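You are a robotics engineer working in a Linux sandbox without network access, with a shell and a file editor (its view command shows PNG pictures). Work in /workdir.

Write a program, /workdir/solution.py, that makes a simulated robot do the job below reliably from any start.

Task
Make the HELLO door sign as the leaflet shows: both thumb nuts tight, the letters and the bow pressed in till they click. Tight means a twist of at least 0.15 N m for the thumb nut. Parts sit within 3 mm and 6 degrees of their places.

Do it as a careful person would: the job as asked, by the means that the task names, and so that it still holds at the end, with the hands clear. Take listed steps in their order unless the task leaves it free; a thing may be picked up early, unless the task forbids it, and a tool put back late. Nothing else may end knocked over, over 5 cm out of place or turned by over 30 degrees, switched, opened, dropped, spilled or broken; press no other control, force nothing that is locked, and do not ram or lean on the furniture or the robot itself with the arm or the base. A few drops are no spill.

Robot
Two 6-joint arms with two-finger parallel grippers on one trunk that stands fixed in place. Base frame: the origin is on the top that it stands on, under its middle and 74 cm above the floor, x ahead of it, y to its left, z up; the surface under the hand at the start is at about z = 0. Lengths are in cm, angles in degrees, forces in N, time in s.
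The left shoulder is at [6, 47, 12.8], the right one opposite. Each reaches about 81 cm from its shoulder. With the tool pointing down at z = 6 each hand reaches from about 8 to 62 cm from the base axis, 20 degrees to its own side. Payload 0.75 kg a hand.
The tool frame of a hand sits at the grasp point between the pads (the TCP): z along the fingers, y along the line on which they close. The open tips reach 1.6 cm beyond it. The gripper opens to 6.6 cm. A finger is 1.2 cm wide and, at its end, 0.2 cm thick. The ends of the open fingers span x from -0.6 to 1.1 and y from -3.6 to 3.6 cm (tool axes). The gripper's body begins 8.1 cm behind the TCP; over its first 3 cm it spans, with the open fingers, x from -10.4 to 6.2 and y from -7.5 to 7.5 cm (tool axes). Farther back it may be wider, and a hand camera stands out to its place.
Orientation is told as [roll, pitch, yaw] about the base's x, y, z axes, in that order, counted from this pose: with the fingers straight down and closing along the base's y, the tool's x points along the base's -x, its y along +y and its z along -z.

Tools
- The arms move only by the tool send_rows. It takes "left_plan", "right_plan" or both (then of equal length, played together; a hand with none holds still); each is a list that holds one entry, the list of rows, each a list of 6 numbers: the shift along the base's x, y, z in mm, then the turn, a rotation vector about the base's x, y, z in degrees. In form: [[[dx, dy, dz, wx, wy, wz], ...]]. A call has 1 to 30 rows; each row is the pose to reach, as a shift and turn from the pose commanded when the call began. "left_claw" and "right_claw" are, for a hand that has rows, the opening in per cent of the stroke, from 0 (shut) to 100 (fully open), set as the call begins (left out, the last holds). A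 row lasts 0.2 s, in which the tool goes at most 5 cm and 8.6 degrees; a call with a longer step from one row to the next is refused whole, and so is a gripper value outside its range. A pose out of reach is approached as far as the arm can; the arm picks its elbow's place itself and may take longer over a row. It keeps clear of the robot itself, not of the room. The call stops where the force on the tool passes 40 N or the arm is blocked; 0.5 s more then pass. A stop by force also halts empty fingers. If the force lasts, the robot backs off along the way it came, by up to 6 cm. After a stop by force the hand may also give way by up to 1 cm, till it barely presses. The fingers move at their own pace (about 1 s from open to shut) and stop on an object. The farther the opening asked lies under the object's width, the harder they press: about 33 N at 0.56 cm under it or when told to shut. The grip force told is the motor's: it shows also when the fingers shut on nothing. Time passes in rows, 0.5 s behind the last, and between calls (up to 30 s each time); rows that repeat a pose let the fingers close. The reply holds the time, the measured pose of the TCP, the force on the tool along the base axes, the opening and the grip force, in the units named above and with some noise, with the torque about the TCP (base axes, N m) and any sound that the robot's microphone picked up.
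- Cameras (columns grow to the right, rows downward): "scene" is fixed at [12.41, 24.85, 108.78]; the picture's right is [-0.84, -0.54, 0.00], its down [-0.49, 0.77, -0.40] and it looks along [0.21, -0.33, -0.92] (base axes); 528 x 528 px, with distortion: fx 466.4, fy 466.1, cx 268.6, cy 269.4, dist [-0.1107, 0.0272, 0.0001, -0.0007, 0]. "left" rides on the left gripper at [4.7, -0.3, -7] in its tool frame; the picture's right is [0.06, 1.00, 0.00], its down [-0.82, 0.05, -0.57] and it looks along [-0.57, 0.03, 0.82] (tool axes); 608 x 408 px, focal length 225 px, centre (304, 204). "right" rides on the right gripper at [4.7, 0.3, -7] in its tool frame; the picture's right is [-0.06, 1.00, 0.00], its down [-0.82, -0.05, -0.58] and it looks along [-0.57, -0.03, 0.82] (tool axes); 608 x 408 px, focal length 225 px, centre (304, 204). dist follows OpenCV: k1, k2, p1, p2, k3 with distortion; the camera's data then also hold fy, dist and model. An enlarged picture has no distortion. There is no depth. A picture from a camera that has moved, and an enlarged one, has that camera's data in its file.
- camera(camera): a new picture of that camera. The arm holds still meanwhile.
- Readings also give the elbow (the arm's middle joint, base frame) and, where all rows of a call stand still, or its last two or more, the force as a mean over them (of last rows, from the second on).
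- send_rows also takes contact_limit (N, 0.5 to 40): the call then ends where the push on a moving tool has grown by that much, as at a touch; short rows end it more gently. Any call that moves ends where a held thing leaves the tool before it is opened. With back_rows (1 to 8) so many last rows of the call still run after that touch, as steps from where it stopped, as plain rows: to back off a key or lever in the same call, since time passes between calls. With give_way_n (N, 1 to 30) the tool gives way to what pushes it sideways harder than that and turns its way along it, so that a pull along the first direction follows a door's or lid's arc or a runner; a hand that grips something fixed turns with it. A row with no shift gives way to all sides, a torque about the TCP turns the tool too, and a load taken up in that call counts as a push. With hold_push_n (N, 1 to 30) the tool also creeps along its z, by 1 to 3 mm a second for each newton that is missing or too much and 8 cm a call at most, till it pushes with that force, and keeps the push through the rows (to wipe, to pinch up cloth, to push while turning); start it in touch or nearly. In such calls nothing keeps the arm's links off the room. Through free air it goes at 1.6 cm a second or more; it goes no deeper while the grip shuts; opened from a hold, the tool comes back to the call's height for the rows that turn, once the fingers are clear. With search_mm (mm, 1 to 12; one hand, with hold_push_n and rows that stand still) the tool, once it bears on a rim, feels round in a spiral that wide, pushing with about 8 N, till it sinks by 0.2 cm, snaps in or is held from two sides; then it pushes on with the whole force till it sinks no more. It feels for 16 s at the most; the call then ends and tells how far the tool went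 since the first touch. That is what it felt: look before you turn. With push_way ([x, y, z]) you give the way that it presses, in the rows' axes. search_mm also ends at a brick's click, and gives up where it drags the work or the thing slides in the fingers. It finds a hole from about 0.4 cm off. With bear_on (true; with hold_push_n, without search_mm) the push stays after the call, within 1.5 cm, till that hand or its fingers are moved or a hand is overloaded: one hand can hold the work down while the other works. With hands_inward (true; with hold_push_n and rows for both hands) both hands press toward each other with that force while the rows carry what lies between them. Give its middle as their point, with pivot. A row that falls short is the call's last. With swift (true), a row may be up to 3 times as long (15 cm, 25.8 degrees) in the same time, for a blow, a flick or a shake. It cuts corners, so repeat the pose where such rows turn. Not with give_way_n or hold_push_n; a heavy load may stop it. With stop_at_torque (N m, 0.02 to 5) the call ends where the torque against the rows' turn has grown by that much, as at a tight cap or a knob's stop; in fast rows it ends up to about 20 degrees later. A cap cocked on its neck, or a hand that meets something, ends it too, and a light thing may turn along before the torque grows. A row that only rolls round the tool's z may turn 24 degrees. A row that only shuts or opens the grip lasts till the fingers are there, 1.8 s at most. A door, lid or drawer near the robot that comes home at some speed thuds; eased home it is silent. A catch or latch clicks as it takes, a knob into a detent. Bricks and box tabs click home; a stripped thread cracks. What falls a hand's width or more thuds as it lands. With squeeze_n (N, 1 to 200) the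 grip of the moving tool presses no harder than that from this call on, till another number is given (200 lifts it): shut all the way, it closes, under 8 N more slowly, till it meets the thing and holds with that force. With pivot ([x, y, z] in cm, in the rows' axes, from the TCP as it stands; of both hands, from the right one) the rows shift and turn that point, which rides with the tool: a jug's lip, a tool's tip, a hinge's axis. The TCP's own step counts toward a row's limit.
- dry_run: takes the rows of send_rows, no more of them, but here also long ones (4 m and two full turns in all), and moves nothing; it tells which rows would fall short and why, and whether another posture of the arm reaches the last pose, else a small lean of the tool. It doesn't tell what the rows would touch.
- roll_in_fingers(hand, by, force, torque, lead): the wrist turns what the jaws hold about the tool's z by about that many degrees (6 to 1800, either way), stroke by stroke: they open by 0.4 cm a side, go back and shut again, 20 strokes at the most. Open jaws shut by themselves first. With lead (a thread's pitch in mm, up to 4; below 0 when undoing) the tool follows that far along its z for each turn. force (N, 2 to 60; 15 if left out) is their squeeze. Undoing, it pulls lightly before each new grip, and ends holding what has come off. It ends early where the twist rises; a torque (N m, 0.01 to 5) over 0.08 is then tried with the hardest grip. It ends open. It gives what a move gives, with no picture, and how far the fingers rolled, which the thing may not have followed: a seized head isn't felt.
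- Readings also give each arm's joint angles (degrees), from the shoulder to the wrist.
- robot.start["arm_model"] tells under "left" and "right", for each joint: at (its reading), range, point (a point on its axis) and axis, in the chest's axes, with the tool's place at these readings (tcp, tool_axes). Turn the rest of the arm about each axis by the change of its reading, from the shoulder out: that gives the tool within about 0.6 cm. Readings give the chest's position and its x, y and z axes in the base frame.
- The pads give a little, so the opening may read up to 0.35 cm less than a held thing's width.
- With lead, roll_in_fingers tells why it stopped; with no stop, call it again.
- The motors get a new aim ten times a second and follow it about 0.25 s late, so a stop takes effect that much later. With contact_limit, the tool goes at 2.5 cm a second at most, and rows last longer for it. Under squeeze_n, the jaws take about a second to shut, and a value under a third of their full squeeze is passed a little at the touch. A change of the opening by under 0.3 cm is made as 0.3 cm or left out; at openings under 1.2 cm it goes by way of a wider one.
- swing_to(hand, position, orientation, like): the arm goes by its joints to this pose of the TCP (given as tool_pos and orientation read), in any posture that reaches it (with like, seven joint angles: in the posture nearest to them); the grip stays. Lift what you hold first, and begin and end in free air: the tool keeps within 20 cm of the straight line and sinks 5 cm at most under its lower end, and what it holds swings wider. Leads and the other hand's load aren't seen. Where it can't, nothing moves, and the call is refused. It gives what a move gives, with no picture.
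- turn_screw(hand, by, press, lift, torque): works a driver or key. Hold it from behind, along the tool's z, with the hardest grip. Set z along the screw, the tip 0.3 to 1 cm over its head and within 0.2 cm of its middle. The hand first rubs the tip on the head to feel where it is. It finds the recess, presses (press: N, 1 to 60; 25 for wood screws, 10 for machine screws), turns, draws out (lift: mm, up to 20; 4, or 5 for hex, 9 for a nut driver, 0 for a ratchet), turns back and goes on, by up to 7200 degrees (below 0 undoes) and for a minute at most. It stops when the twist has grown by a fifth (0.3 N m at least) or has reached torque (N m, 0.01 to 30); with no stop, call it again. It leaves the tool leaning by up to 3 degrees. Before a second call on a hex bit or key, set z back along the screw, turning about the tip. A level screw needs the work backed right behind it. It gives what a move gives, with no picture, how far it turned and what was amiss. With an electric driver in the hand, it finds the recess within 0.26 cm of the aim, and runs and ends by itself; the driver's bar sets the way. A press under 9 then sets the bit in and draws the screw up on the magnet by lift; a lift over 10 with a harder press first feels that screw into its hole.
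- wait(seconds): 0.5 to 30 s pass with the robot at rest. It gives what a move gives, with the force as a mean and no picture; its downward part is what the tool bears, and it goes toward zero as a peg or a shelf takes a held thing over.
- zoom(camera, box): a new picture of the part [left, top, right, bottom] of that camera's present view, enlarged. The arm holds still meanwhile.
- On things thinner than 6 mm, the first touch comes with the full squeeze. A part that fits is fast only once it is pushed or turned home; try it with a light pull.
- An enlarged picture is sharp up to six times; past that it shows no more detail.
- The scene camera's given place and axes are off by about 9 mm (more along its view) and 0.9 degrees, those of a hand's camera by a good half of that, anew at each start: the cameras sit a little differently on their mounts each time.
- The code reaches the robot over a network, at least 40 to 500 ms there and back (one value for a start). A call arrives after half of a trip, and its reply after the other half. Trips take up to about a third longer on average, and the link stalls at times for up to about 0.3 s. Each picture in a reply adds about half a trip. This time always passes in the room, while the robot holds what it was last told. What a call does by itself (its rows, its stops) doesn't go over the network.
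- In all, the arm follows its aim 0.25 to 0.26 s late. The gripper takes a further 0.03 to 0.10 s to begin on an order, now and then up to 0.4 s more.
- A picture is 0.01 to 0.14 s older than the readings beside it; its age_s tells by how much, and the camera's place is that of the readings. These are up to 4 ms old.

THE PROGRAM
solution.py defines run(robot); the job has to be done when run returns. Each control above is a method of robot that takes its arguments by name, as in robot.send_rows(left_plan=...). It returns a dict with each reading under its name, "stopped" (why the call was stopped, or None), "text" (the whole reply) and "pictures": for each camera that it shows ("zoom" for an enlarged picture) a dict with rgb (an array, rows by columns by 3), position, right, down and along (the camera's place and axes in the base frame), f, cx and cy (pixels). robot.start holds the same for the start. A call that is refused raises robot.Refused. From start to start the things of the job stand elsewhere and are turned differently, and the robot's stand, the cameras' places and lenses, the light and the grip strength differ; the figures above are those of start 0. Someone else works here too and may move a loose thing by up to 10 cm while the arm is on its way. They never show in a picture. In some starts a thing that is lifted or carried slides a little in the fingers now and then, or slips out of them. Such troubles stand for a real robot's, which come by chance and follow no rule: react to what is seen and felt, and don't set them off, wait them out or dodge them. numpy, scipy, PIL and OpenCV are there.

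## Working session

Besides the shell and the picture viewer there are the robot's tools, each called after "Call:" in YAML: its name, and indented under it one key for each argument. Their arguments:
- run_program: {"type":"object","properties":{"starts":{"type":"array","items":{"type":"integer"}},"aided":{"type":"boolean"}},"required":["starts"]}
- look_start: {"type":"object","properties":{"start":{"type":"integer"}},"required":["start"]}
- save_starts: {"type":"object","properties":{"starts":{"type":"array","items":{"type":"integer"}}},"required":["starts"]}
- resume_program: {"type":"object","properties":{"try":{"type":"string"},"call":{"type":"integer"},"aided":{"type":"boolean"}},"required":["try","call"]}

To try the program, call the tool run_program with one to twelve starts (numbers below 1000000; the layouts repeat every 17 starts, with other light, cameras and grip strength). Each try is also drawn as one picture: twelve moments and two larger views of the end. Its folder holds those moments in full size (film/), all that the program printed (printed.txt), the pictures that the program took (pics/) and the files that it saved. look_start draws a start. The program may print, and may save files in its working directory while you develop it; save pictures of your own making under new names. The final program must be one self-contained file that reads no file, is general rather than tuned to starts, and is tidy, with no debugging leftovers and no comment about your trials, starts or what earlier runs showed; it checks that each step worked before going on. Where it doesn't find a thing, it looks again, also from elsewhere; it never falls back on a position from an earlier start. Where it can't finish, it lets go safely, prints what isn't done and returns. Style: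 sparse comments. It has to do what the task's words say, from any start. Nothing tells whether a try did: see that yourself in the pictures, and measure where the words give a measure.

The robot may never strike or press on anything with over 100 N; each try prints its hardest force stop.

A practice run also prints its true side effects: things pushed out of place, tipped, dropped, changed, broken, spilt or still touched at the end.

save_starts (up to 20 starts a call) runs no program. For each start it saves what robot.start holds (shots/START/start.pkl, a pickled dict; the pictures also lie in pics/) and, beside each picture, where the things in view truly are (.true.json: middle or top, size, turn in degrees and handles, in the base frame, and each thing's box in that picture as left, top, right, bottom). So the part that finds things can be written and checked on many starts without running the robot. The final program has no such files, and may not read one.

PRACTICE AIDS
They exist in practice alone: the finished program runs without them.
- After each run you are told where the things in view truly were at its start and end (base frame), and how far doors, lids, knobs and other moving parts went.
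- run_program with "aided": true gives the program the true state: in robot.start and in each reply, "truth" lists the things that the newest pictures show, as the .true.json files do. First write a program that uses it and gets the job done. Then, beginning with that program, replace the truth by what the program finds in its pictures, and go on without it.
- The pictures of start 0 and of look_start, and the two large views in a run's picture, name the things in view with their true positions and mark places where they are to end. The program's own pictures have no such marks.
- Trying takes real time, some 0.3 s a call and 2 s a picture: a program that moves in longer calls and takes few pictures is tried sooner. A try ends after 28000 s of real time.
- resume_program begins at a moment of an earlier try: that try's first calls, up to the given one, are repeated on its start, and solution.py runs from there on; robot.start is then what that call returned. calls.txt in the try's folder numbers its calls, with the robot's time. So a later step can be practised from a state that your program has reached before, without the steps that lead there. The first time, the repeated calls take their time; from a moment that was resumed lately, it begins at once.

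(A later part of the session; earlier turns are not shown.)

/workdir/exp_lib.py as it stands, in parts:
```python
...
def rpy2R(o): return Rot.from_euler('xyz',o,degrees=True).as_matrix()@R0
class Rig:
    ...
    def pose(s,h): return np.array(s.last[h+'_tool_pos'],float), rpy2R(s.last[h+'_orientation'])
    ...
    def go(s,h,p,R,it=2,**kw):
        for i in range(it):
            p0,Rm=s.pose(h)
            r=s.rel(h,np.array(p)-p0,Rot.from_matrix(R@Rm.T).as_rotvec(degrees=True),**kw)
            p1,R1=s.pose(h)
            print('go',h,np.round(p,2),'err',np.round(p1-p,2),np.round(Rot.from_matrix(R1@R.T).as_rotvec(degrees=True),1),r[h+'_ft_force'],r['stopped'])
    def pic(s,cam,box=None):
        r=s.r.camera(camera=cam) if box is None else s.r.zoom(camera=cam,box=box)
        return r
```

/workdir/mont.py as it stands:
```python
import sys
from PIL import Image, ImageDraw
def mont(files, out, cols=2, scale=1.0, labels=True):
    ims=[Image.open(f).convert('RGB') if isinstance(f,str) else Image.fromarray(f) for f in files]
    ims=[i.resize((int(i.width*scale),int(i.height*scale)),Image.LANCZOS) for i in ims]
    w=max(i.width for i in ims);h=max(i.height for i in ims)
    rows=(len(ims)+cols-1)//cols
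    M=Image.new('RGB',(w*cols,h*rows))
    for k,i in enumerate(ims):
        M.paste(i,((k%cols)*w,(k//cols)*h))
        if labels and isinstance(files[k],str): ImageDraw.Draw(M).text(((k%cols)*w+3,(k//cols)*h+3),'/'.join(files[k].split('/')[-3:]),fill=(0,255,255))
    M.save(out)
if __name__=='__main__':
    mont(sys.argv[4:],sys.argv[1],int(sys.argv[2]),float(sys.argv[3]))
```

```bash
cd /workdir; d=$(ls -d runs/* | tail -1); cat $d/printed.txt | cut -c1-260; ls $d/pics | wc -l
```

```text
time: 1.1
left_tool_pos: [39.69, 46.93, 28.22]
left_orientation: [0.1, 0.6, 0.0]
left_ft_force: [3.0, 0.4, 3.2]
left_wrist_torque: [-0.05, 0.21, -0.03]
left_opening: 6.6
left_finger_force: 0.2
left_joint angles: [0.2, -3.1, 0.0, 83.3, -0.1, 100.5, 0.1]
left_elbow: [10.31, 46.98, 43.09]
right_tool_pos: [34.13, -38.98, 26.63]
right_orientation: [-0.2, 0.8, 0.0]
right_ft_force: [5.7, 1.9, 5.9]
right_wrist_torque: [-0.04, 0.26, -0.01]
right_opening: 6.6
right_finger_force: 0.2
right_joint angles: [15.9, -11.8, 0.0, 95.6, 0.0, 97.0, 15.8]
right_elbow: [5.71, -47.1, 43.41]
right joints allow a turn about the tool's z of: [160.0, -190.0]
chest position: [0.0, 0.02, 12.78]
chest axes: [[1.0, 0.0, 0.0], [0.0, 1.0, 0.0], [0.0, 0.0, 1.0]]
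['stopped', 'text', 'time', 'left_tool_pos', 'left_orientation', 'left_ft_force', 'left_wrist_torque', 'left_opening', 'left_finger_force', 'left_joint angles', 'left_elbow', 'right_tool_pos', 'right_orientation', 'right_ft_force', 'right_wrist_torque', 'right
go right [ 44 -42  10] err [-0.56  0.19  0.53] [ 0.2 -0.3  0.2] [-1.7, 0.2, 1.8] None
go right [ 44 -42  10] err [-0.26  0.05 -0.29] [0.  0.  0.1] [-7.5, -0.2, 1.4] None
go right [ 44 -42  10] err [ 0.07 -0.09 -0.11] [-0.1 -0.2 -0.1] [-9.1, -1.4, -1.4] None
taken ['stopped', 'text', 'taken', 'pictures']
3.04 times; it has an f, cx and cy of its own {'position': array([ 39.32, -41.7 ,  16.85]), 'right': array([ 0.063 ,  0.9981, -0.0023]), 'down': array([ 0.8147, -0.0501,  0.5777]), 'along': array([ 0.5765, -0.0383, -0.8162]), 'f': 683.5, 'cx': 304.0, 'cy': 316
go right [ 52 -42   6] err [ 0.08 -0.15 -0.03] [-0.1  0.2 -0.2] [-11.1, -1.9, -0.6] None
go right [ 52 -42   6] err [ 0.16 -0.15 -0.03] [-0.1  0.2 -0.2] [-10.4, -1.8, -1.7] None
go right [ 52 -42   6] err [ 0.14 -0.08 -0.14] [0.  0.1 0. ] [5.3, 0.4, 3.4] None
go right [ 42.  -47.6   6. ] err [-0.15  0.21 -0.55] [0.1 1.2 0.3] [9.9, 0.5, -1.3] None
go right [ 42.  -47.6   6. ] err [-0.1  -0.05  0.01] [ 0.3 -0.1 -0.1] [10.6, 0.0, -0.4] None
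go right [ 42.  -47.6   6. ] err [-0.1  -0.05  0.02] [ 0.2 -0.2 -0.1] [5.2, -0.9, -1.6] None
go left [22.  12.4  8. ] err [-0.39  0.46 -0.13] [ 0.8 -0.3  0.1] [-2.7, 8.6, -0.4] None
go left [22.  12.4  8. ] err [-0.03 -0.06  0.08] [ 0.2 -0.4  0.1] [-3.9, 7.8, -0.8] None
go left [22.  12.4  8. ] err [ 0.17 -0.12  0.11] [-0.2 -0.1  0.1] [-2.4, 1.1, 1.0] None
go left [40.  24.5  8. ] err [-0.08 -0.14 -0.29] [-0.4  0.6 -0.4] [-8.5, 5.6, -1.7] None
go left [40.  24.5  8. ] err [ 0.03 -0.02 -0.31] [-0.1  0.4  0. ] [-2.6, 2.8, -2.6] None
go left [40.  24.5  8. ] err [-0.05  0.04 -0.3 ] [ 0.4  0.4 -0. ] [-3.9, 2.8, -2.9] None
go left [52.  20.5  8. ] err [-0.05 -0.02  0.48] [-0.1 -0.4 -0. ] [-14.0, 6.9, -2.7] None
go left [52.  20.5  8. ] err [ 0.03 -0.02  0.24] [-0.1 -0.4 -0. ] [-5.1, 2.4, 1.1] None
go left [52.  20.5  8. ] err [ 0.   -0.01 -0.19] [0.1 0.2 0.1] [-12.7, 7.8, -2.6] None
go left [50.5 20.5  8. ] err [ 0.1   0.28 -1.68] [0.6 2.9 0.5] [13.8, -8.1, 0.5] None
go left [50.5 20.5  8. ] err [ 0.03 -0.25  0.07] [-0.4  0.2 -0.3] [14.2, -8.4, 0.9] None
go left [50.5 20.5  8. ] err [ 0.04 -0.15  0.06] [-0.1  0.1 -0.4] [13.6, -8.2, 0.7] None
[0.05 0.   0.  ] [0.01 0.   0.02] [0. 0. 0.] [-0.2, -0.1, -1.8] [-1.1, 7.9, 0.0, 113.1, 0.2, 58.3, -1.3] 36.1
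[0.05 0.   0.  ] [0.   0.02 0.02] [0. 0. 0.] [-1.6, -0.2, -2.6] [-1.1, 7.9, 0.0, 113.1, 0.2, 58.3, -1.2] 37.4
[0.05 0.   0.  ] [0.04 0.02 0.03] [-0.  -0.1  0. ] [-3.1, -1.0, -2.4] [-1.0, 7.9, 0.0, 113.0, 0.2, 58.3, -1.2] 38.6
[-0.05  0.    0.  ] [ 0.06 -0.02  0.09] [-0.2  0.  -0. ] [-2.7, -0.1, -2.8] [-1.0, 7.9, 0.0, 112.9, 0.0, 58.5, -1.0] 39.7
[-0.05  0.    0.  ] [0.   0.06 0.04] [0. 0. 0.] [1.3, -0.9, -1.0] [-0.9, 7.9, 0.0, 112.8, 0.0, 58.5, -0.9] 40.8
[-0.05  0.    0.  ] [0.   0.   0.01] [0. 0. 0.] [1.3, -0.5, -0.5] [-0.8, 7.9, 0.0, 112.8, 0.0, 58.5, -0.9] 41.9
[0.   0.05 0.  ] [0.   0.13 0.  ] [0. 0. 0.] [2.2, -0.7, 0.2] [-0.7, 7.9, 0.0, 112.8, 0.0, 58.5, -0.7] 43.0
[0.   0.05 0.  ] [0.   0.01 0.  ] [0. 0. 0.] [0.1, -0.1, -1.6] [-0.7, 7.9, 0.0, 112.8, 0.0, 58.5, -0.7] 44.1
[0.   0.05 0.  ] [0.01 0.01 0.01] [ 0.  -0.1  0. ] [0.7, 0.0, -1.2] [-0.7, 7.8, 0.0, 112.8, 0.0, 58.5, -0.7] 45.2
[ 0.   -0.05  0.  ] [0.   0.   0.01] [0. 0. 0.] [0.8, -0.5, -0.3] [-0.6, 7.8, 0.0, 112.8, 0.0, 58.5, -0.7] 46.4
[ 0.   -0.05  0.  ] [0.   0.01 0.  ] [0. 0. 0.] [1.6, -1.2, -0.6] [-0.6, 7.8, 0.0, 112.8, 0.0, 58.5, -0.7] 47.5
[ 0.   -0.05  0.  ] [0.   0.   0.01] [0. 0. 0.] [1.1, -0.5, 0.4] [-0.6, 7.8, 0.0, 112.8, 0.0, 58.5, -0.7] 48.6
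[0.   0.   0.05] [-0.01 -0.01  0.  ] [0. 0. 0.] [1.5, -0.1, -1.3] [-0.6, 7.8, 0.0, 112.8, 0.0, 58.5, -0.7] 49.7
[0.   0.   0.05] [0.   0.   0.01] [0. 0. 0.] [0.3, -0.5, -2.2] [-0.6, 7.8, 0.0, 112.8, 0.0, 58.5, -0.7] 50.8
[0.   0.   0.05] [0.   0.   0.01] [-0.1  0.  -0. ] [-0.1, 0.2, -2.4] [-0.6, 7.8, 0.0, 112.8, 0.0, 58.6, -0.7] 51.9
[ 0.    0.   -0.05] [ 0.   -0.04 -0.01] [0. 0. 0.] [1.4, 0.3, -1.0] [-0.7, 7.8, 0.0, 112.8, 0.0, 58.6, -0.7] 53.0
[ 0.    0.   -0.05] [0. 0. 0.] [0. 0. 0.] [0.9, 1.0, -0.5] [-0.7, 7.8, 0.0, 112.8, -0.1, 58.6, -0.7] 54.1
[ 0.    0.   -0.05] [0.01 0.   0.  ] [0. 0. 0.] [2.9, 0.1, 1.5] [-0.7, 7.8, 0.0, 112.8, -0.1, 58.5, -0.7] 55.3
[0.1 0.  0. ] [-0.01 -0.01 -0.01] [0. 0. 0.] [3.1, 0.7, 0.5] [-0.7, 7.8, 0.0, 112.9, -0.1, 58.5, -0.7] 56.4
[0.1 0.  0. ] [0.01 0.   0.  ] [0. 0. 0.] [-1.8, 0.0, -0.6] [-0.7, 7.8, 0.0, 112.9, -0.1, 58.5, -0.7] 57.5
[0.1 0.  0. ] [ 0.02 -0.01  0.01] [ 0.  -0.1  0. ] [-4.2, -0.3, -1.0] [-0.7, 7.8, 0.0, 112.8, -0.1, 58.5, -0.7] 58.6
[-0.1  0.   0. ] [0.02 0.   0.01] [0. 0. 0.] [-1.8, 0.7, 0.0] [-0.7, 7.8, 0.0, 112.8, -0.1, 58.5, -0.7] 59.7
[-0.1  0.   0. ] [0. 0. 0.] [0. 0. 0.] [1.5, -0.2, 0.1] [-0.7, 7.8, 0.0, 112.8, -0.1, 58.4, -0.7] 60.8
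[-0.1  0.   0. ] [-0.01 -0.03  0.  ] [0. 0. 0.] [4.0, 0.4, -0.3] [-0.7, 7.8, 0.0, 112.8, -0.1, 58.4, -0.7] 62.0
[0.  0.1 0. ] [-0.04  0.   -0.03] [0. 0. 0.] [6.5, -0.5, -0.3] [-0.7, 7.8, 0.0, 112.9, -0.1, 58.4, -0.7] 63.1
[0.  0.1 0. ] [-0.02  0.09  0.  ] [-0.   0.1 -0. ] [1.9, -1.1, -1.4] [-0.6, 7.7, 0.0, 112.9, -0.1, 58.4, -0.6] 64.2
[0.  0.1 0. ] [0.  0.1 0. ] [-0.  -0.   0.1] [0.8, -1.6, 0.8] [-0.4, 7.7, 0.0, 112.9, -0.1, 58.4, -0.5] 65.3
[ 0.  -0.1  0. ] [0. 0. 0.] [0. 0. 0.] [2.0, -0.6, 0.7] [-0.4, 7.7, 0.0, 112.9, -0.1, 58.4, -0.5] 66.5
[ 0.  -0.1  0. ] [ 0.   -0.04  0.  ] [ 0.   0.  -0.1] [-1.4, 1.1, -1.6] [-0.5, 7.7, 0.0, 112.9, -0.1, 58.4, -0.5] 67.6
[ 0.  -0.1  0. ] [ 0.   -0.09  0.01] [-0.  -0.  -0.1] [2.8, 0.0, 0.1] [-0.7, 7.7, 0.0, 112.9, -0.1, 58.4, -0.6] 68.7
[0.  0.  0.1] [-0.01 -0.01  0.  ] [0. 0. 0.] [0.7, 1.0, -1.4] [-0.7, 7.7, 0.0, 112.9, -0.1, 58.5, -0.6] 69.8
[0.  0.  0.1] [-0.03  0.    0.01] [0. 0. 0.] [0.2, -0.2, -2.3] [-0.7, 7.7, 0.0, 112.9, -0.1, 58.6, -0.6] 70.9
[0.  0.  0.1] [-0.07 -0.05  0.01] [0.  0.2 0. ] [-0.4, -0.4, -2.0] [-0.7, 7.7, 0.0, 112.9, -0.1, 58.8, -0.6] 72.1
[ 0.   0.  -0.1] [0.01 0.   0.01] [0. 0. 0.] [1.0, -0.1, -1.8] [-0.7, 7.7, 0.0, 112.9, -0.1, 58.8, -0.6] 73.2
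[ 0.   0.  -0.1] [0.   0.   0.01] [0. 0. 0.] [1.2, 0.2, -0.8] [-0.7, 7.7, 0.0, 112.9, -0.1, 58.8, -0.6] 74.3
[ 0.   0.  -0.1] [0.01 0.   0.  ] [0. 0. 0.] [0.8, -1.1, 1.1] [-0.7, 7.7, 0.0, 112.9, -0.1, 58.7, -0.6] 75.4
[0.2 0.  0. ] [0.01 0.01 0.  ] [-0.  -0.1  0. ] [-0.9, -0.3, -1.0] [-0.7, 7.7, 0.0, 112.9, -0.1, 58.7, -0.6] 76.5
[0.2 0.  0. ] [0.2  0.02 0.16] [-0.  -0.3  0. ] [-7.7, -0.5, -0.8] [-0.7, 7.7, 0.0, 112.6, -0.1, 58.7, -0.6] 77.6
[0.2 0.  0. ] [ 0.29 -0.02  0.2 ] [-0.  -0.4 -0. ] [-8.9, 1.5, -0.7] [-0.7, 7.7, 0.0, 112.1, -0.1, 58.7, -0.6] 78.8
[-0.2  0.   0. ] [0.02 0.   0.01] [0. 0. 0.] [-1.0, 0.3, 2.4] [-0.7, 7.7, 0.0, 112.0, -0.1, 58.8, -0.6] 79.9
[-0.2  0.   0. ] [ 0.    0.   -0.01] [0. 0. 0.] [1.8, 0.3, 1.6] [-0.7, 7.7, 0.0, 112.1, -0.1, 58.7, -0.6] 81.0
[-0.2  0.   0. ] [-0.24 -0.01 -0.19] [0.  0.4 0. ] [5.6, -0.1, 1.7] [-0.7, 7.7, 0.0, 112.5, -0.1, 58.7, -0.6] 82.1
[0.  0.2 0. ] [-0.02  0.11 -0.02] [-0.  -0.   0.2] [4.8, -0.5, 0.4] [-0.5, 7.7, 0.0, 112.5, -0.1, 58.7, -0.6] 83.2
[0.  0.2 0. ] [-0.05  0.23 -0.05] [-0.   0.1  0. ] [4.1, -1.5, 1.2] [-0.2, 7.7, 0.0, 112.6, -0.1, 58.7, -0.3] 84.3
[0.  0.2 0. ] [-0.04  0.26 -0.02] [-0.  -0.  -0.1] [5.3, -0.6, 1.1] [0.3, 7.7, 0.0, 112.7, -0.1, 58.7, 0.2] 85.5
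[ 0.  -0.2  0. ] [-0.02  0.   -0.01] [0. 0. 0.] [4.6, 0.3, 1.0] [0.3, 7.7, 0.0, 112.7, -0.1, 58.7, 0.2] 86.6
[ 0.  -0.2  0. ] [-0.01 -0.24 -0.02] [0. 0. 0.] [4.1, 0.9, 1.0] [-0.1, 7.7, 0.0, 112.8, -0.1, 58.6, -0.1] 87.7
[ 0.  -0.2  0. ] [-0.03 -0.23  0.02] [-0.   0.1 -0. ] [4.3, -0.3, 1.4] [-0.5, 7.7, 0.0, 112.8, -0.1, 58.6, -0.5] 88.8
[0.  0.  0.2] [-0.01 -0.01 -0.01] [0. 0. 0.] [0.8, 0.5, -1.2] [-0.5, 7.7, 0.0, 112.8, -0.1, 58.6, -0.5] 89.9
[0.  0.  0.2] [-0.09  0.02  0.  ] [0.  0.2 0. ] [-0.9, 1.1, -3.0] [-0.5, 7.7, 0.0, 112.8, -0.1, 58.9, -0.5] 91.0
[0.  0.  0.2] [-0.08 -0.01  0.04] [-0.   0.3 -0. ] [-2.3, 0.3, -3.7] [-0.5, 7.6, 0.0, 112.8, -0.1, 59.3, -0.5] 92.1
[ 0.   0.  -0.2] [ 0.01 -0.11  0.02] [ 0.   0.  -0.1] [1.0, 0.1, -0.1] [-0.7, 7.6, 0.0, 112.7, -0.1, 59.3, -0.6] 93.2
[ 0.   0.  -0.2] [ 0.12 -0.02  0.01] [-0.  -0.3 -0. ] [1.1, 0.7, 0.1] [-0.7, 7.6, 0.0, 112.7, -0.1, 59.0, -0.6] 94.3
[ 0.   0.  -0.2] [ 0.15  0.01 -0.02] [-0.  -0.4  0. ] [4.4, 0.0, 2.1] [-0.7, 7.6, 0.0, 112.7, -0.1, 58.6, -0.6] 95.5
[0.4 0.  0. ] [0. 0. 0.] [0. 0. 0.] [-6.2, 0.0, -1.0] [-0.7, 7.6, 0.0, 112.7, -0.1, 58.5, -0.6] 96.6
[0.4 0.  0. ] [ 0.48 -0.05  0.12] [-0.  -0.4 -0. ] [-8.5, 0.3, -1.1] [-0.8, 8.2, 0.0, 111.7, -0.1, 58.7, -0.7] 97.7
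[0.4 0.  0. ] [ 0.41 -0.03  0.04] [0. 0. 0.] [-7.8, -0.2, -0.9] [-0.8, 8.8, 0.0, 110.8, -0.1, 59.0, -0.7] 98.8
[-0.4  0.   0. ] [-0.04  0.   -0.03] [0.  0.1 0. ] [3.6, 0.3, 1.9] [-0.8, 8.8, 0.0, 110.8, -0.1, 59.0, -0.7] 99.9
[-0.4  0.   0. ] [-0.49  0.02 -0.39] [ 0.   0.7 -0. ] [7.5, 0.5, 0.8] [-0.8, 8.8, 0.0, 111.7, -0.1, 58.9, -0.7] 101.0
[-0.4  0.   0. ] [-0.45  0.   -0.35] [0.  0.7 0. ] [10.2, 1.2, -1.3] [-0.8, 8.8, 0.0, 112.5, -0.1, 58.7, -0.7] 102.1
[0.  0.4 0. ] [ 0.04  0.37 -0.03] [ 0.  -0.2  0.2] [9.0, -0.4, -0.6] [-0.2, 8.7, 0.0, 112.6, -0.1, 58.5, -0.3] 103.3
[0.  0.4 0. ] [-0.04  0.33  0.  ] [-0.  -0.  -0.1] [8.3, -0.6, -1.9] [0.3, 8.7, 0.0, 112.6, -0.1, 58.5, 0.3] 104.4
[0.  0.4 0. ] [-0.01  0.43 -0.02] [0. 0. 0.] [9.2, -0.4, -1.4] [1.0, 8.7, 0.0, 112.7, -0.1, 58.5, 1.0] 105.5
[ 0.  -0.4  0. ] [-0.02 -0.25  0.03] [ 0.   0.  -0.1] [5.9, 1.0, -3.2] [0.6, 8.6, 0.0, 112.7, -0.1, 58.5, 0.7] 106.6
[ 0.  -0.4  0. ] [ 0.01 -0.41  0.01] [-0.  -0.   0.1] [6.1, 1.2, -2.7] [0.0, 8.6, 0.0, 112.7, -0.1, 58.5, 0.0] 107.7
[ 0.  -0.4  0. ] [-0.02 -0.36  0.  ] [0. 0. 0.] [7.1, 0.4, -1.8] [-0.6, 8.6, 0.0, 112.8, -0.1, 58.5, -0.6] 108.8
[0.  0.  0.4] [-0.13 -0.02  0.13] [-0.   0.2  0. ] [3.8, 0.6, -5.1] [-0.6, 8.4, 0.0, 112.8, -0.1, 59.0, -0.6] 109.9
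[0.  0.  0.4] [-0.15  0.01  0.22] [-0.   0.3 -0. ] [2.1, 0.0, -5.6] [-0.7, 8.1, 0.0, 112.7, -0.1, 59.5, -0.6] 111.1
[0.  0.  0.4] [-0.08 -0.01  0.5 ] [-0.   0.1  0. ] [-1.1, 0.5, -5.4] [-0.7, 7.6, 0.0, 112.3, -0.1, 60.6, -0.6] 112.2
[ 0.   0.  -0.4] [ 0.16 -0.02  0.  ] [-0.  -0.3 -0.1] [2.7, 0.0, -1.9] [-0.7, 7.6, 0.0, 112.3, -0.1, 60.3, -0.6] 113.3
[ 0.   0.  -0.4] [0.3  0.   0.01] [-0.  -0.9  0. ] [5.9, 0.9, 0.5] [-0.7, 7.5, 0.0, 112.3, -0.1, 59.4, -0.6] 114.4
[ 0.   0.  -0.4] [ 0.01  0.   -0.14] [-0.  -0.3  0. ] [5.2, 0.8, 1.5] [-0.7, 7.5, 0.0, 112.6, -0.1, 58.7, -0.6] 115.5
26
```

```bash
cd /workdir; d=runs/003_start0; ls $d/pics/*.png; python3 mont.py v/m.png 3 1.0 $(ls $d/pics/*.png | tail -10 | head -9)
```

```text
runs/003_start0/pics/000_left.png
runs/003_start0/pics/000_right.png
runs/003_start0/pics/000_scene.png
runs/003_start0/pics/006_right.png
runs/003_start0/pics/007_zoom.png
runs/003_start0/pics/011_right.png
runs/003_start0/pics/016_right.png
runs/003_start0/pics/017_zoom.png
runs/003_start0/pics/022_left.png
runs/003_start0/pics/027_left.png
runs/003_start0/pics/032_left.png
runs/003_start0/pics/037_left.png
runs/003_start0/pics/038_scene.png
```

View /workdir/v/m.png

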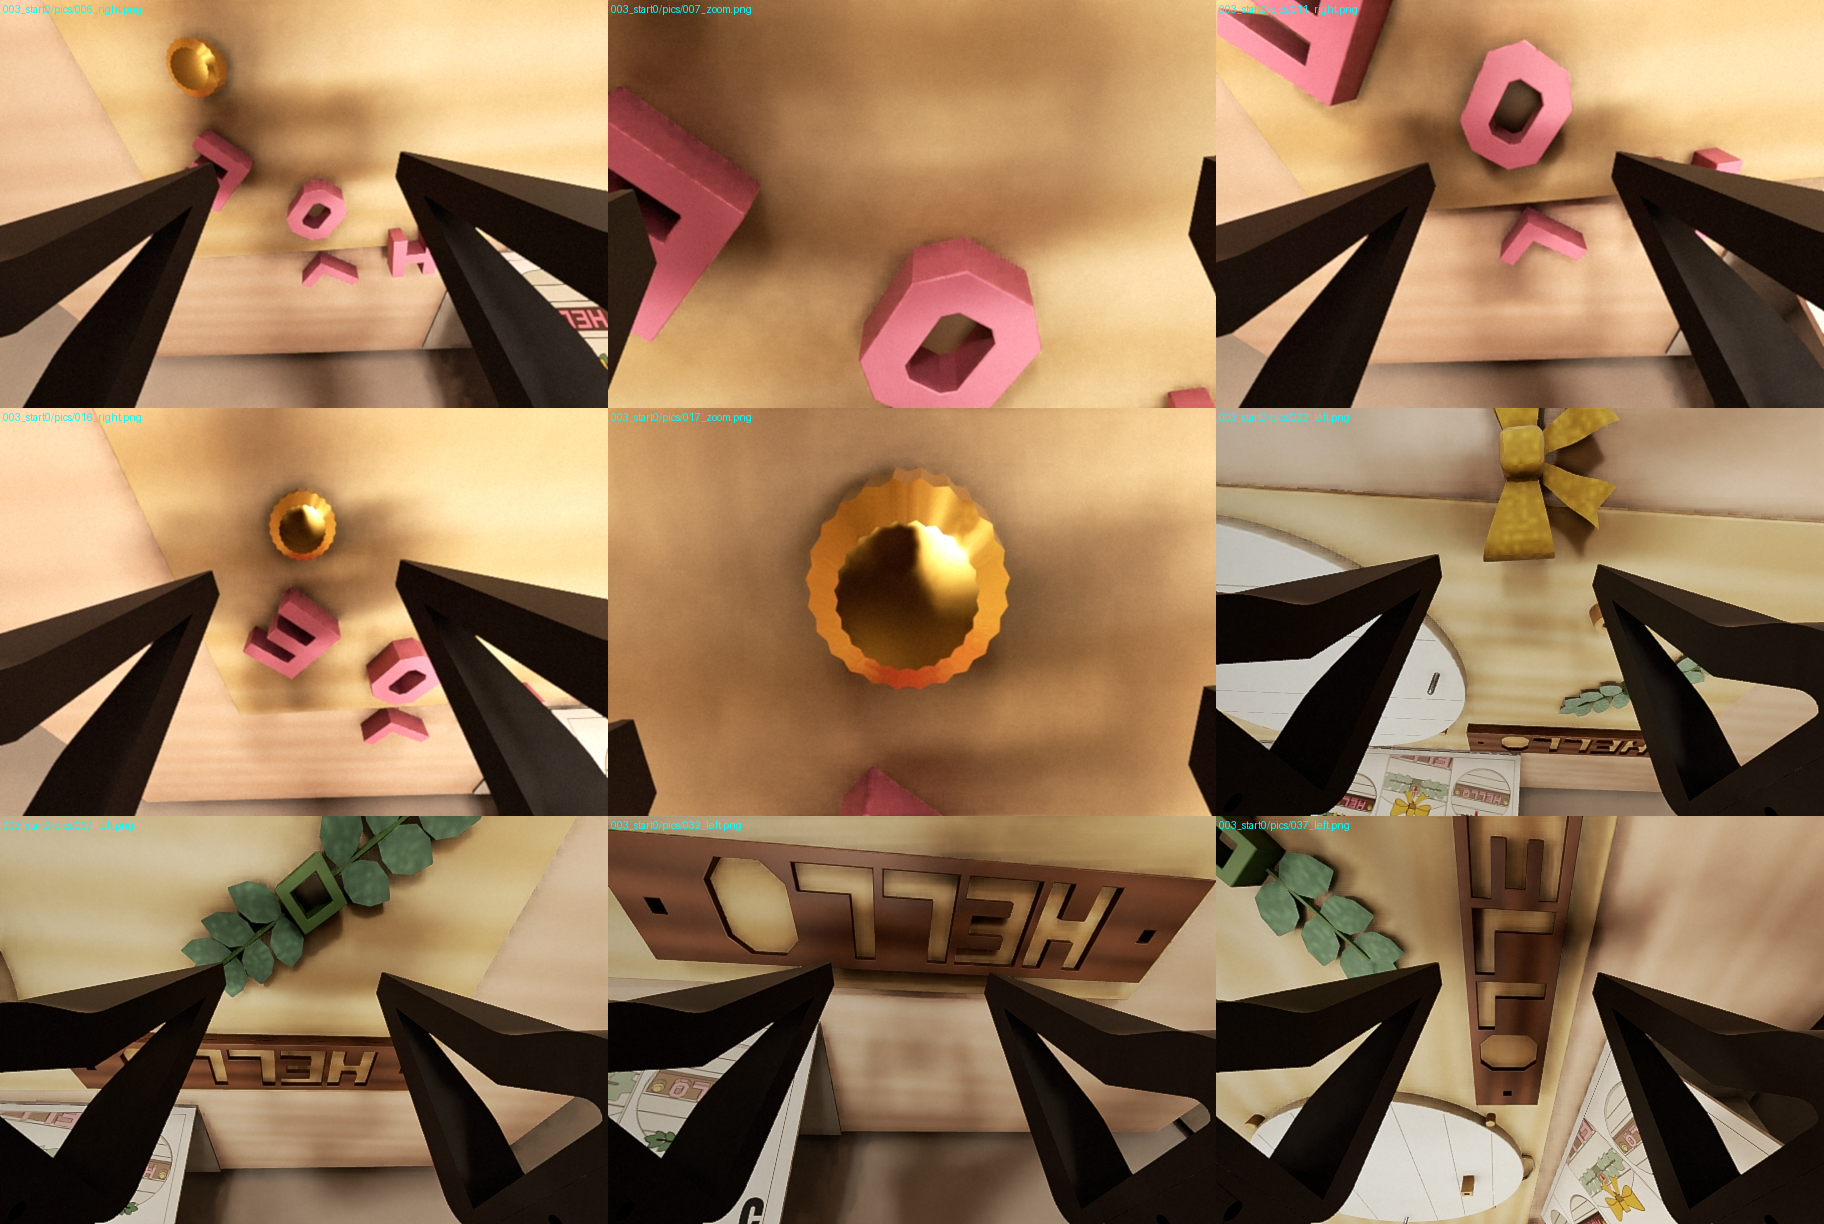

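```bash
cd /workdir; cat >> exp_lib.py <<'E'
    def zoom_at(s,cam,P,size):
        if cam=='scene':
            c=s.r.start['pictures']['scene']; W,H=528,528
            pos,Rc=np.array(c['position']),np.array([c['right'],c['down'],c['along']]).T
        else:
            c=s.r.start['pictures'][cam]; W,H=608,408
            p0,Rs=np.array(s.r.start[cam+'_tool_pos']),rpy2R(s.r.start[cam+'_orientation'])
            p,R=s.pose(cam); A=R@Rs.T
            pos=p+A@(np.array(c['position'])-p0); Rc=A@np.array([c['right'],c['down'],c['along']]).T
        q=Rc.T@(np.array(P)-pos); x,y=q[:2]/q[2]
        if cam=='scene':
            r2=x*x+y*y; k=1+c['dist'][0]*r2+c['dist'][1]*r2*r2; x*=k;y*=k
        u,v=c['f']*x+c['cx'],c['f']*y+c['cy']; h=max(c['f']*size/q[2]/2,H/12); w=h*W/H
        u=np.clip(u,w,W-w);v=np.clip(v,h,H-h)
        return s.pic(cam,[int(u-w),int(v-h),int(u+w),int(v+h)])
    def view(s,h,P,yaw,back,z,pitch=0,size=7):
        R=rpy2R([0,pitch,yaw]); d=np.array([np.cos(np.radians(yaw)),np.sin(np.radians(yaw)),0])
        p=np.array([P[0],P[1],z])-d*back
        s.go(h,p,R,it=1); s.zoom_at(h,P,size)
E
cat exp_lib.py > solution.py; cat >> solution.py <<'E'
def run(robot):
    g=Rig(robot)
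    for P in [(50.5,12,2),(50.5,20.5,2),(50.5,29,2),(37.3,24.5,2),(18.3,12.4,2),(46.5,-9,3),(38,-21.3,3),(38,3.3,3)]:
        g.zoom_at('scene',P,10)
    g.go('right',[44,-42,12],rpy2R([0,0,0]),it=1)
    for P in [(55.4,-34.4,2),(46.3,-49,2),(50.2,-42.2,2),(28,-45.6,2)]:
        g.view('right',P,0,-2.5,7,size=7)
    g.view('right',(28,-45.6,2),0,-2.5,12,size=7)
    g.view('right',(40.2,-47.6,2),0,14,6,size=4)
    g.view('right',(38,-21.3,3),40,14,7,size=4)
    g.view('right',(38,-21.3,3),40,-2,8,size=4)
    g.view('right',(46.5,-9,3),40,12,7,size=4)
    g.view('right',(46.5,-9,3),40,-2,8,size=4,pitch=-10)
    g.go('right',[34,-39,25],rpy2R([0,0,0]),it=1)
    g.go('left',[40,25,14],rpy2R([0,0,0]),it=1)
    for y in (30,25,20,15,10):
        g.view('left',(50.5,y,2),0,-2.5,9,size=8,pitch=0)
    g.view('left',(37.3,24.5,2),38,-3,12,size=14)
    g.view('left',(37.3,24.5,2),38,-2.5,7,size=5)
    g.view('left',(37.3,24.5,2),38,12,6,size=8)
    for yaw in (-40,-90,-135):
        g.view('left',(18.3,12.4,2),yaw,-3,10,size=11)
        g.view('left',(18.3,12.4,2),yaw,11,6,size=9)
E
```

```text
(no output)
```

Call:
run_program:
  starts: [0]

```text
start 0: the program ran to its end; ended at 59 s after 59 calls; force stops 0; side effects: none; picture: runs/004_start0/film.png
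truly, at the start (base frame, cm): sign plank middle [50.5, 20.5, 1.5], turned -90.0 degrees; leaf spray middle [37.3, 24.5, 1.7], turned -52.0 degrees; thumb nut middle [40.2, -47.6, 2.0], turned 76.0 degrees; thumb nut middle [20.9, -35.0, 2.0], turned 80.0 degrees; h-shaped letter middle [55.4, -34.4, 1.8], turned 94.0 degrees; e-shaped letter middle [46.3, -49.0, 1.8], turned -136.0 degrees; l-shaped letter middle [59.0, -41.6, 0.9], turned -36.0 degrees; l-shaped letter middle [28.0, -45.6, 1.8], turned 47.0 degrees; o-shaped letter middle [50.2, -42.2, 1.8], turned 53.0 degrees; yellow bow middle [18.3, 12.4, 1.7], turned -173.0 degrees; door round middle [38.4, -9.0, 2.5], turned -90.0 degrees; sign board middle [38.0, -9.0, 1.4], turned -90.0 degrees
truly, at the end (base frame, cm): sign plank middle [50.5, 20.5, 1.5], turned -90.0 degrees; leaf spray middle [37.3, 24.5, 1.7], turned -52.0 degrees; thumb nut middle [40.2, -47.6, 2.0], turned 76.0 degrees; thumb nut middle [20.9, -35.0, 2.0], turned 80.0 degrees; h-shaped letter middle [55.4, -34.4, 1.8], turned 94.0 degrees; e-shaped letter middle [46.3, -49.0, 1.8], turned -136.0 degrees; l-shaped letter middle [59.0, -41.6, 0.9], turned -36.0 degrees; l-shaped letter middle [28.0, -45.6, 1.8], turned 47.0 degrees; o-shaped letter middle [43.3, -35.0, 1.8], turned 55.0 degrees; yellow bow middle [18.3, 12.4, 1.7], turned -173.0 degrees; door round middle [38.4, -9.0, 2.5], turned -90.0 degrees; sign board middle [38.0, -9.0, 1.4], turned -90.0 degrees
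go right [ 44 -42  12] err [0.11 0.06 0.1 ] [ 0.1 -0.8  0.1] [0.1, 1.0, 4.7] None
go right [ 57.9 -34.4   7. ] err [-0.54 -0.1  -0.33] [-0.2  0.8  0. ] [-15.2, -4.5, -2.1] None
go right [ 48.8 -49.    7. ] err [ 0.09  0.37 -1.04] [0.2 1.6 0.1] [12.1, 0.0, -1.3] None
go right [ 52.7 -42.2   7. ] err [-0.36 -0.73  1.25] [ 0.2 -1.7 -0.2] [-12.6, -1.3, -2.5] None
go right [ 30.5 -45.6   7. ] err [0.9  0.24 0.16] [ 0.   0.6 -0.1] [8.6, 1.7, 0.2] None
go right [ 30.5 -45.6  12. ] err [-0.49 -0.04 -0.65] [-0.1  0.9 -0.2] [1.0, 1.3, -6.1] None
go right [ 26.2 -47.6   6. ] err [0.06 0.02 0.72] [ 0.  -0.8  0.3] [8.6, 0.9, 0.3] None
go right [ 27.28 -30.3    7.  ] err [-0.17 -0.24 -0.08] [ 0.6 -0.9 -0.3] [-6.4, -5.4, -1.8] None
go right [ 39.53 -20.01   8.  ] err [-0.02  0.09 -0.27] [-0.3  0.2  0.2] [-7.5, -6.4, -1.5] None
go right [ 37.31 -16.71   7.  ] err [ 0.08 -0.2   0.06] [-0.2  0.4  0.3] [-7.6, -7.3, 0.2] None
go right [48.03 -7.71  8.  ] err [-0.17  0.33 -0.36] [-0.1  0.1 -0.1] [-11.7, -11.8, -2.5] None
go right [ 34 -39  25] err [1.01 0.37 0.  ] [-0.2 -0.1 -0. ] [8.7, 3.4, 3.1] None
go left [40 25 14] err [-0.56  0.59 -0.06] [ 0.6  0.5 -0. ] [-7.4, 5.8, -2.1] None
go left [53. 30.  9.] err [-0.07 -0.62 -0.4 ] [-0.2 -0.4 -0.1] [-13.0, 3.6, -2.5] None
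go left [53. 25.  9.] err [ 0.17  0.28 -0.04] [0.  0.  0.1] [-13.5, 7.0, -2.5] None
go left [53. 20.  9.] err [-0.08 -0.12  0.03] [0.1 0.  0. ] [-14.7, 9.0, -3.6] None
go left [53. 15.  9.] err [ 0.36  0.1  -0.01] [0.2 0.  0. ] [-17.3, 12.5, -3.8] None
go left [53. 10.  9.] err [0.14 2.38 0.03] [-0.2 -0.3 -0. ] [-4.7, 2.7, -0.1] None
go left [39.66 26.35 12.  ] err [-0.11  0.02 -0.32] [ 1.   0.9 -0.4] [9.3, -6.3, 2.3] None
go left [39.27 26.04  7.  ] err [0.08 0.17 1.19] [-0.6 -1.5  0.4] [2.0, -1.3, 3.8] None
go left [27.84 17.11  6.  ] err [-0.09  0.19 -0.46] [0.4 0.4 0.1] [2.0, -0.9, -0.7] None
go left [20.6  10.47 10.  ] err [ 0.01 -0.02 -0.15] [-0.2  0.9  0.6] [-3.1, 8.7, -3.4] None
go left [ 9.87 19.47  6.  ] err [ 0.35 -0.38  0.19] [ 0.9  0.1 -0.6] [2.1, -7.0, -0.5] None
go left [18.3  9.4 10. ] err [-0.34  0.51 -0.13] [-0.3  1.2  0.1] [-3.7, 9.8, -2.8] None
go left [18.3 23.4  6. ] err [-0.09 -0.53 -0.16] [0.4 0.5 0. ] [3.8, -8.2, 0.3] None
go left [16.18 10.28 10.  ] err [0.22 0.43 0.26] [-0.7  0.6  0.2] [-2.4, 8.5, -1.8] None
go left [26.08 20.18  6.  ] err [-0.39  0.06 -0.42] [ 0.7  1.1 -0.4] [4.7, -7.6, -0.7] None
```

```bash
cd /workdir; d=$(ls -d runs/* | tail -1); echo $d; F=($(ls $d/pics/*zoom.png)); echo ${#F[@]}; python3 mont.py v/a.png 4 0.9 ${F[@]:0:8};  python3 mont.py v/b.png 3 1 ${F[@]:8:12}; python3 mont.py v/c.png 3 1 ${F[@]:20:12}
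```

```text
runs/004_start0
32
```

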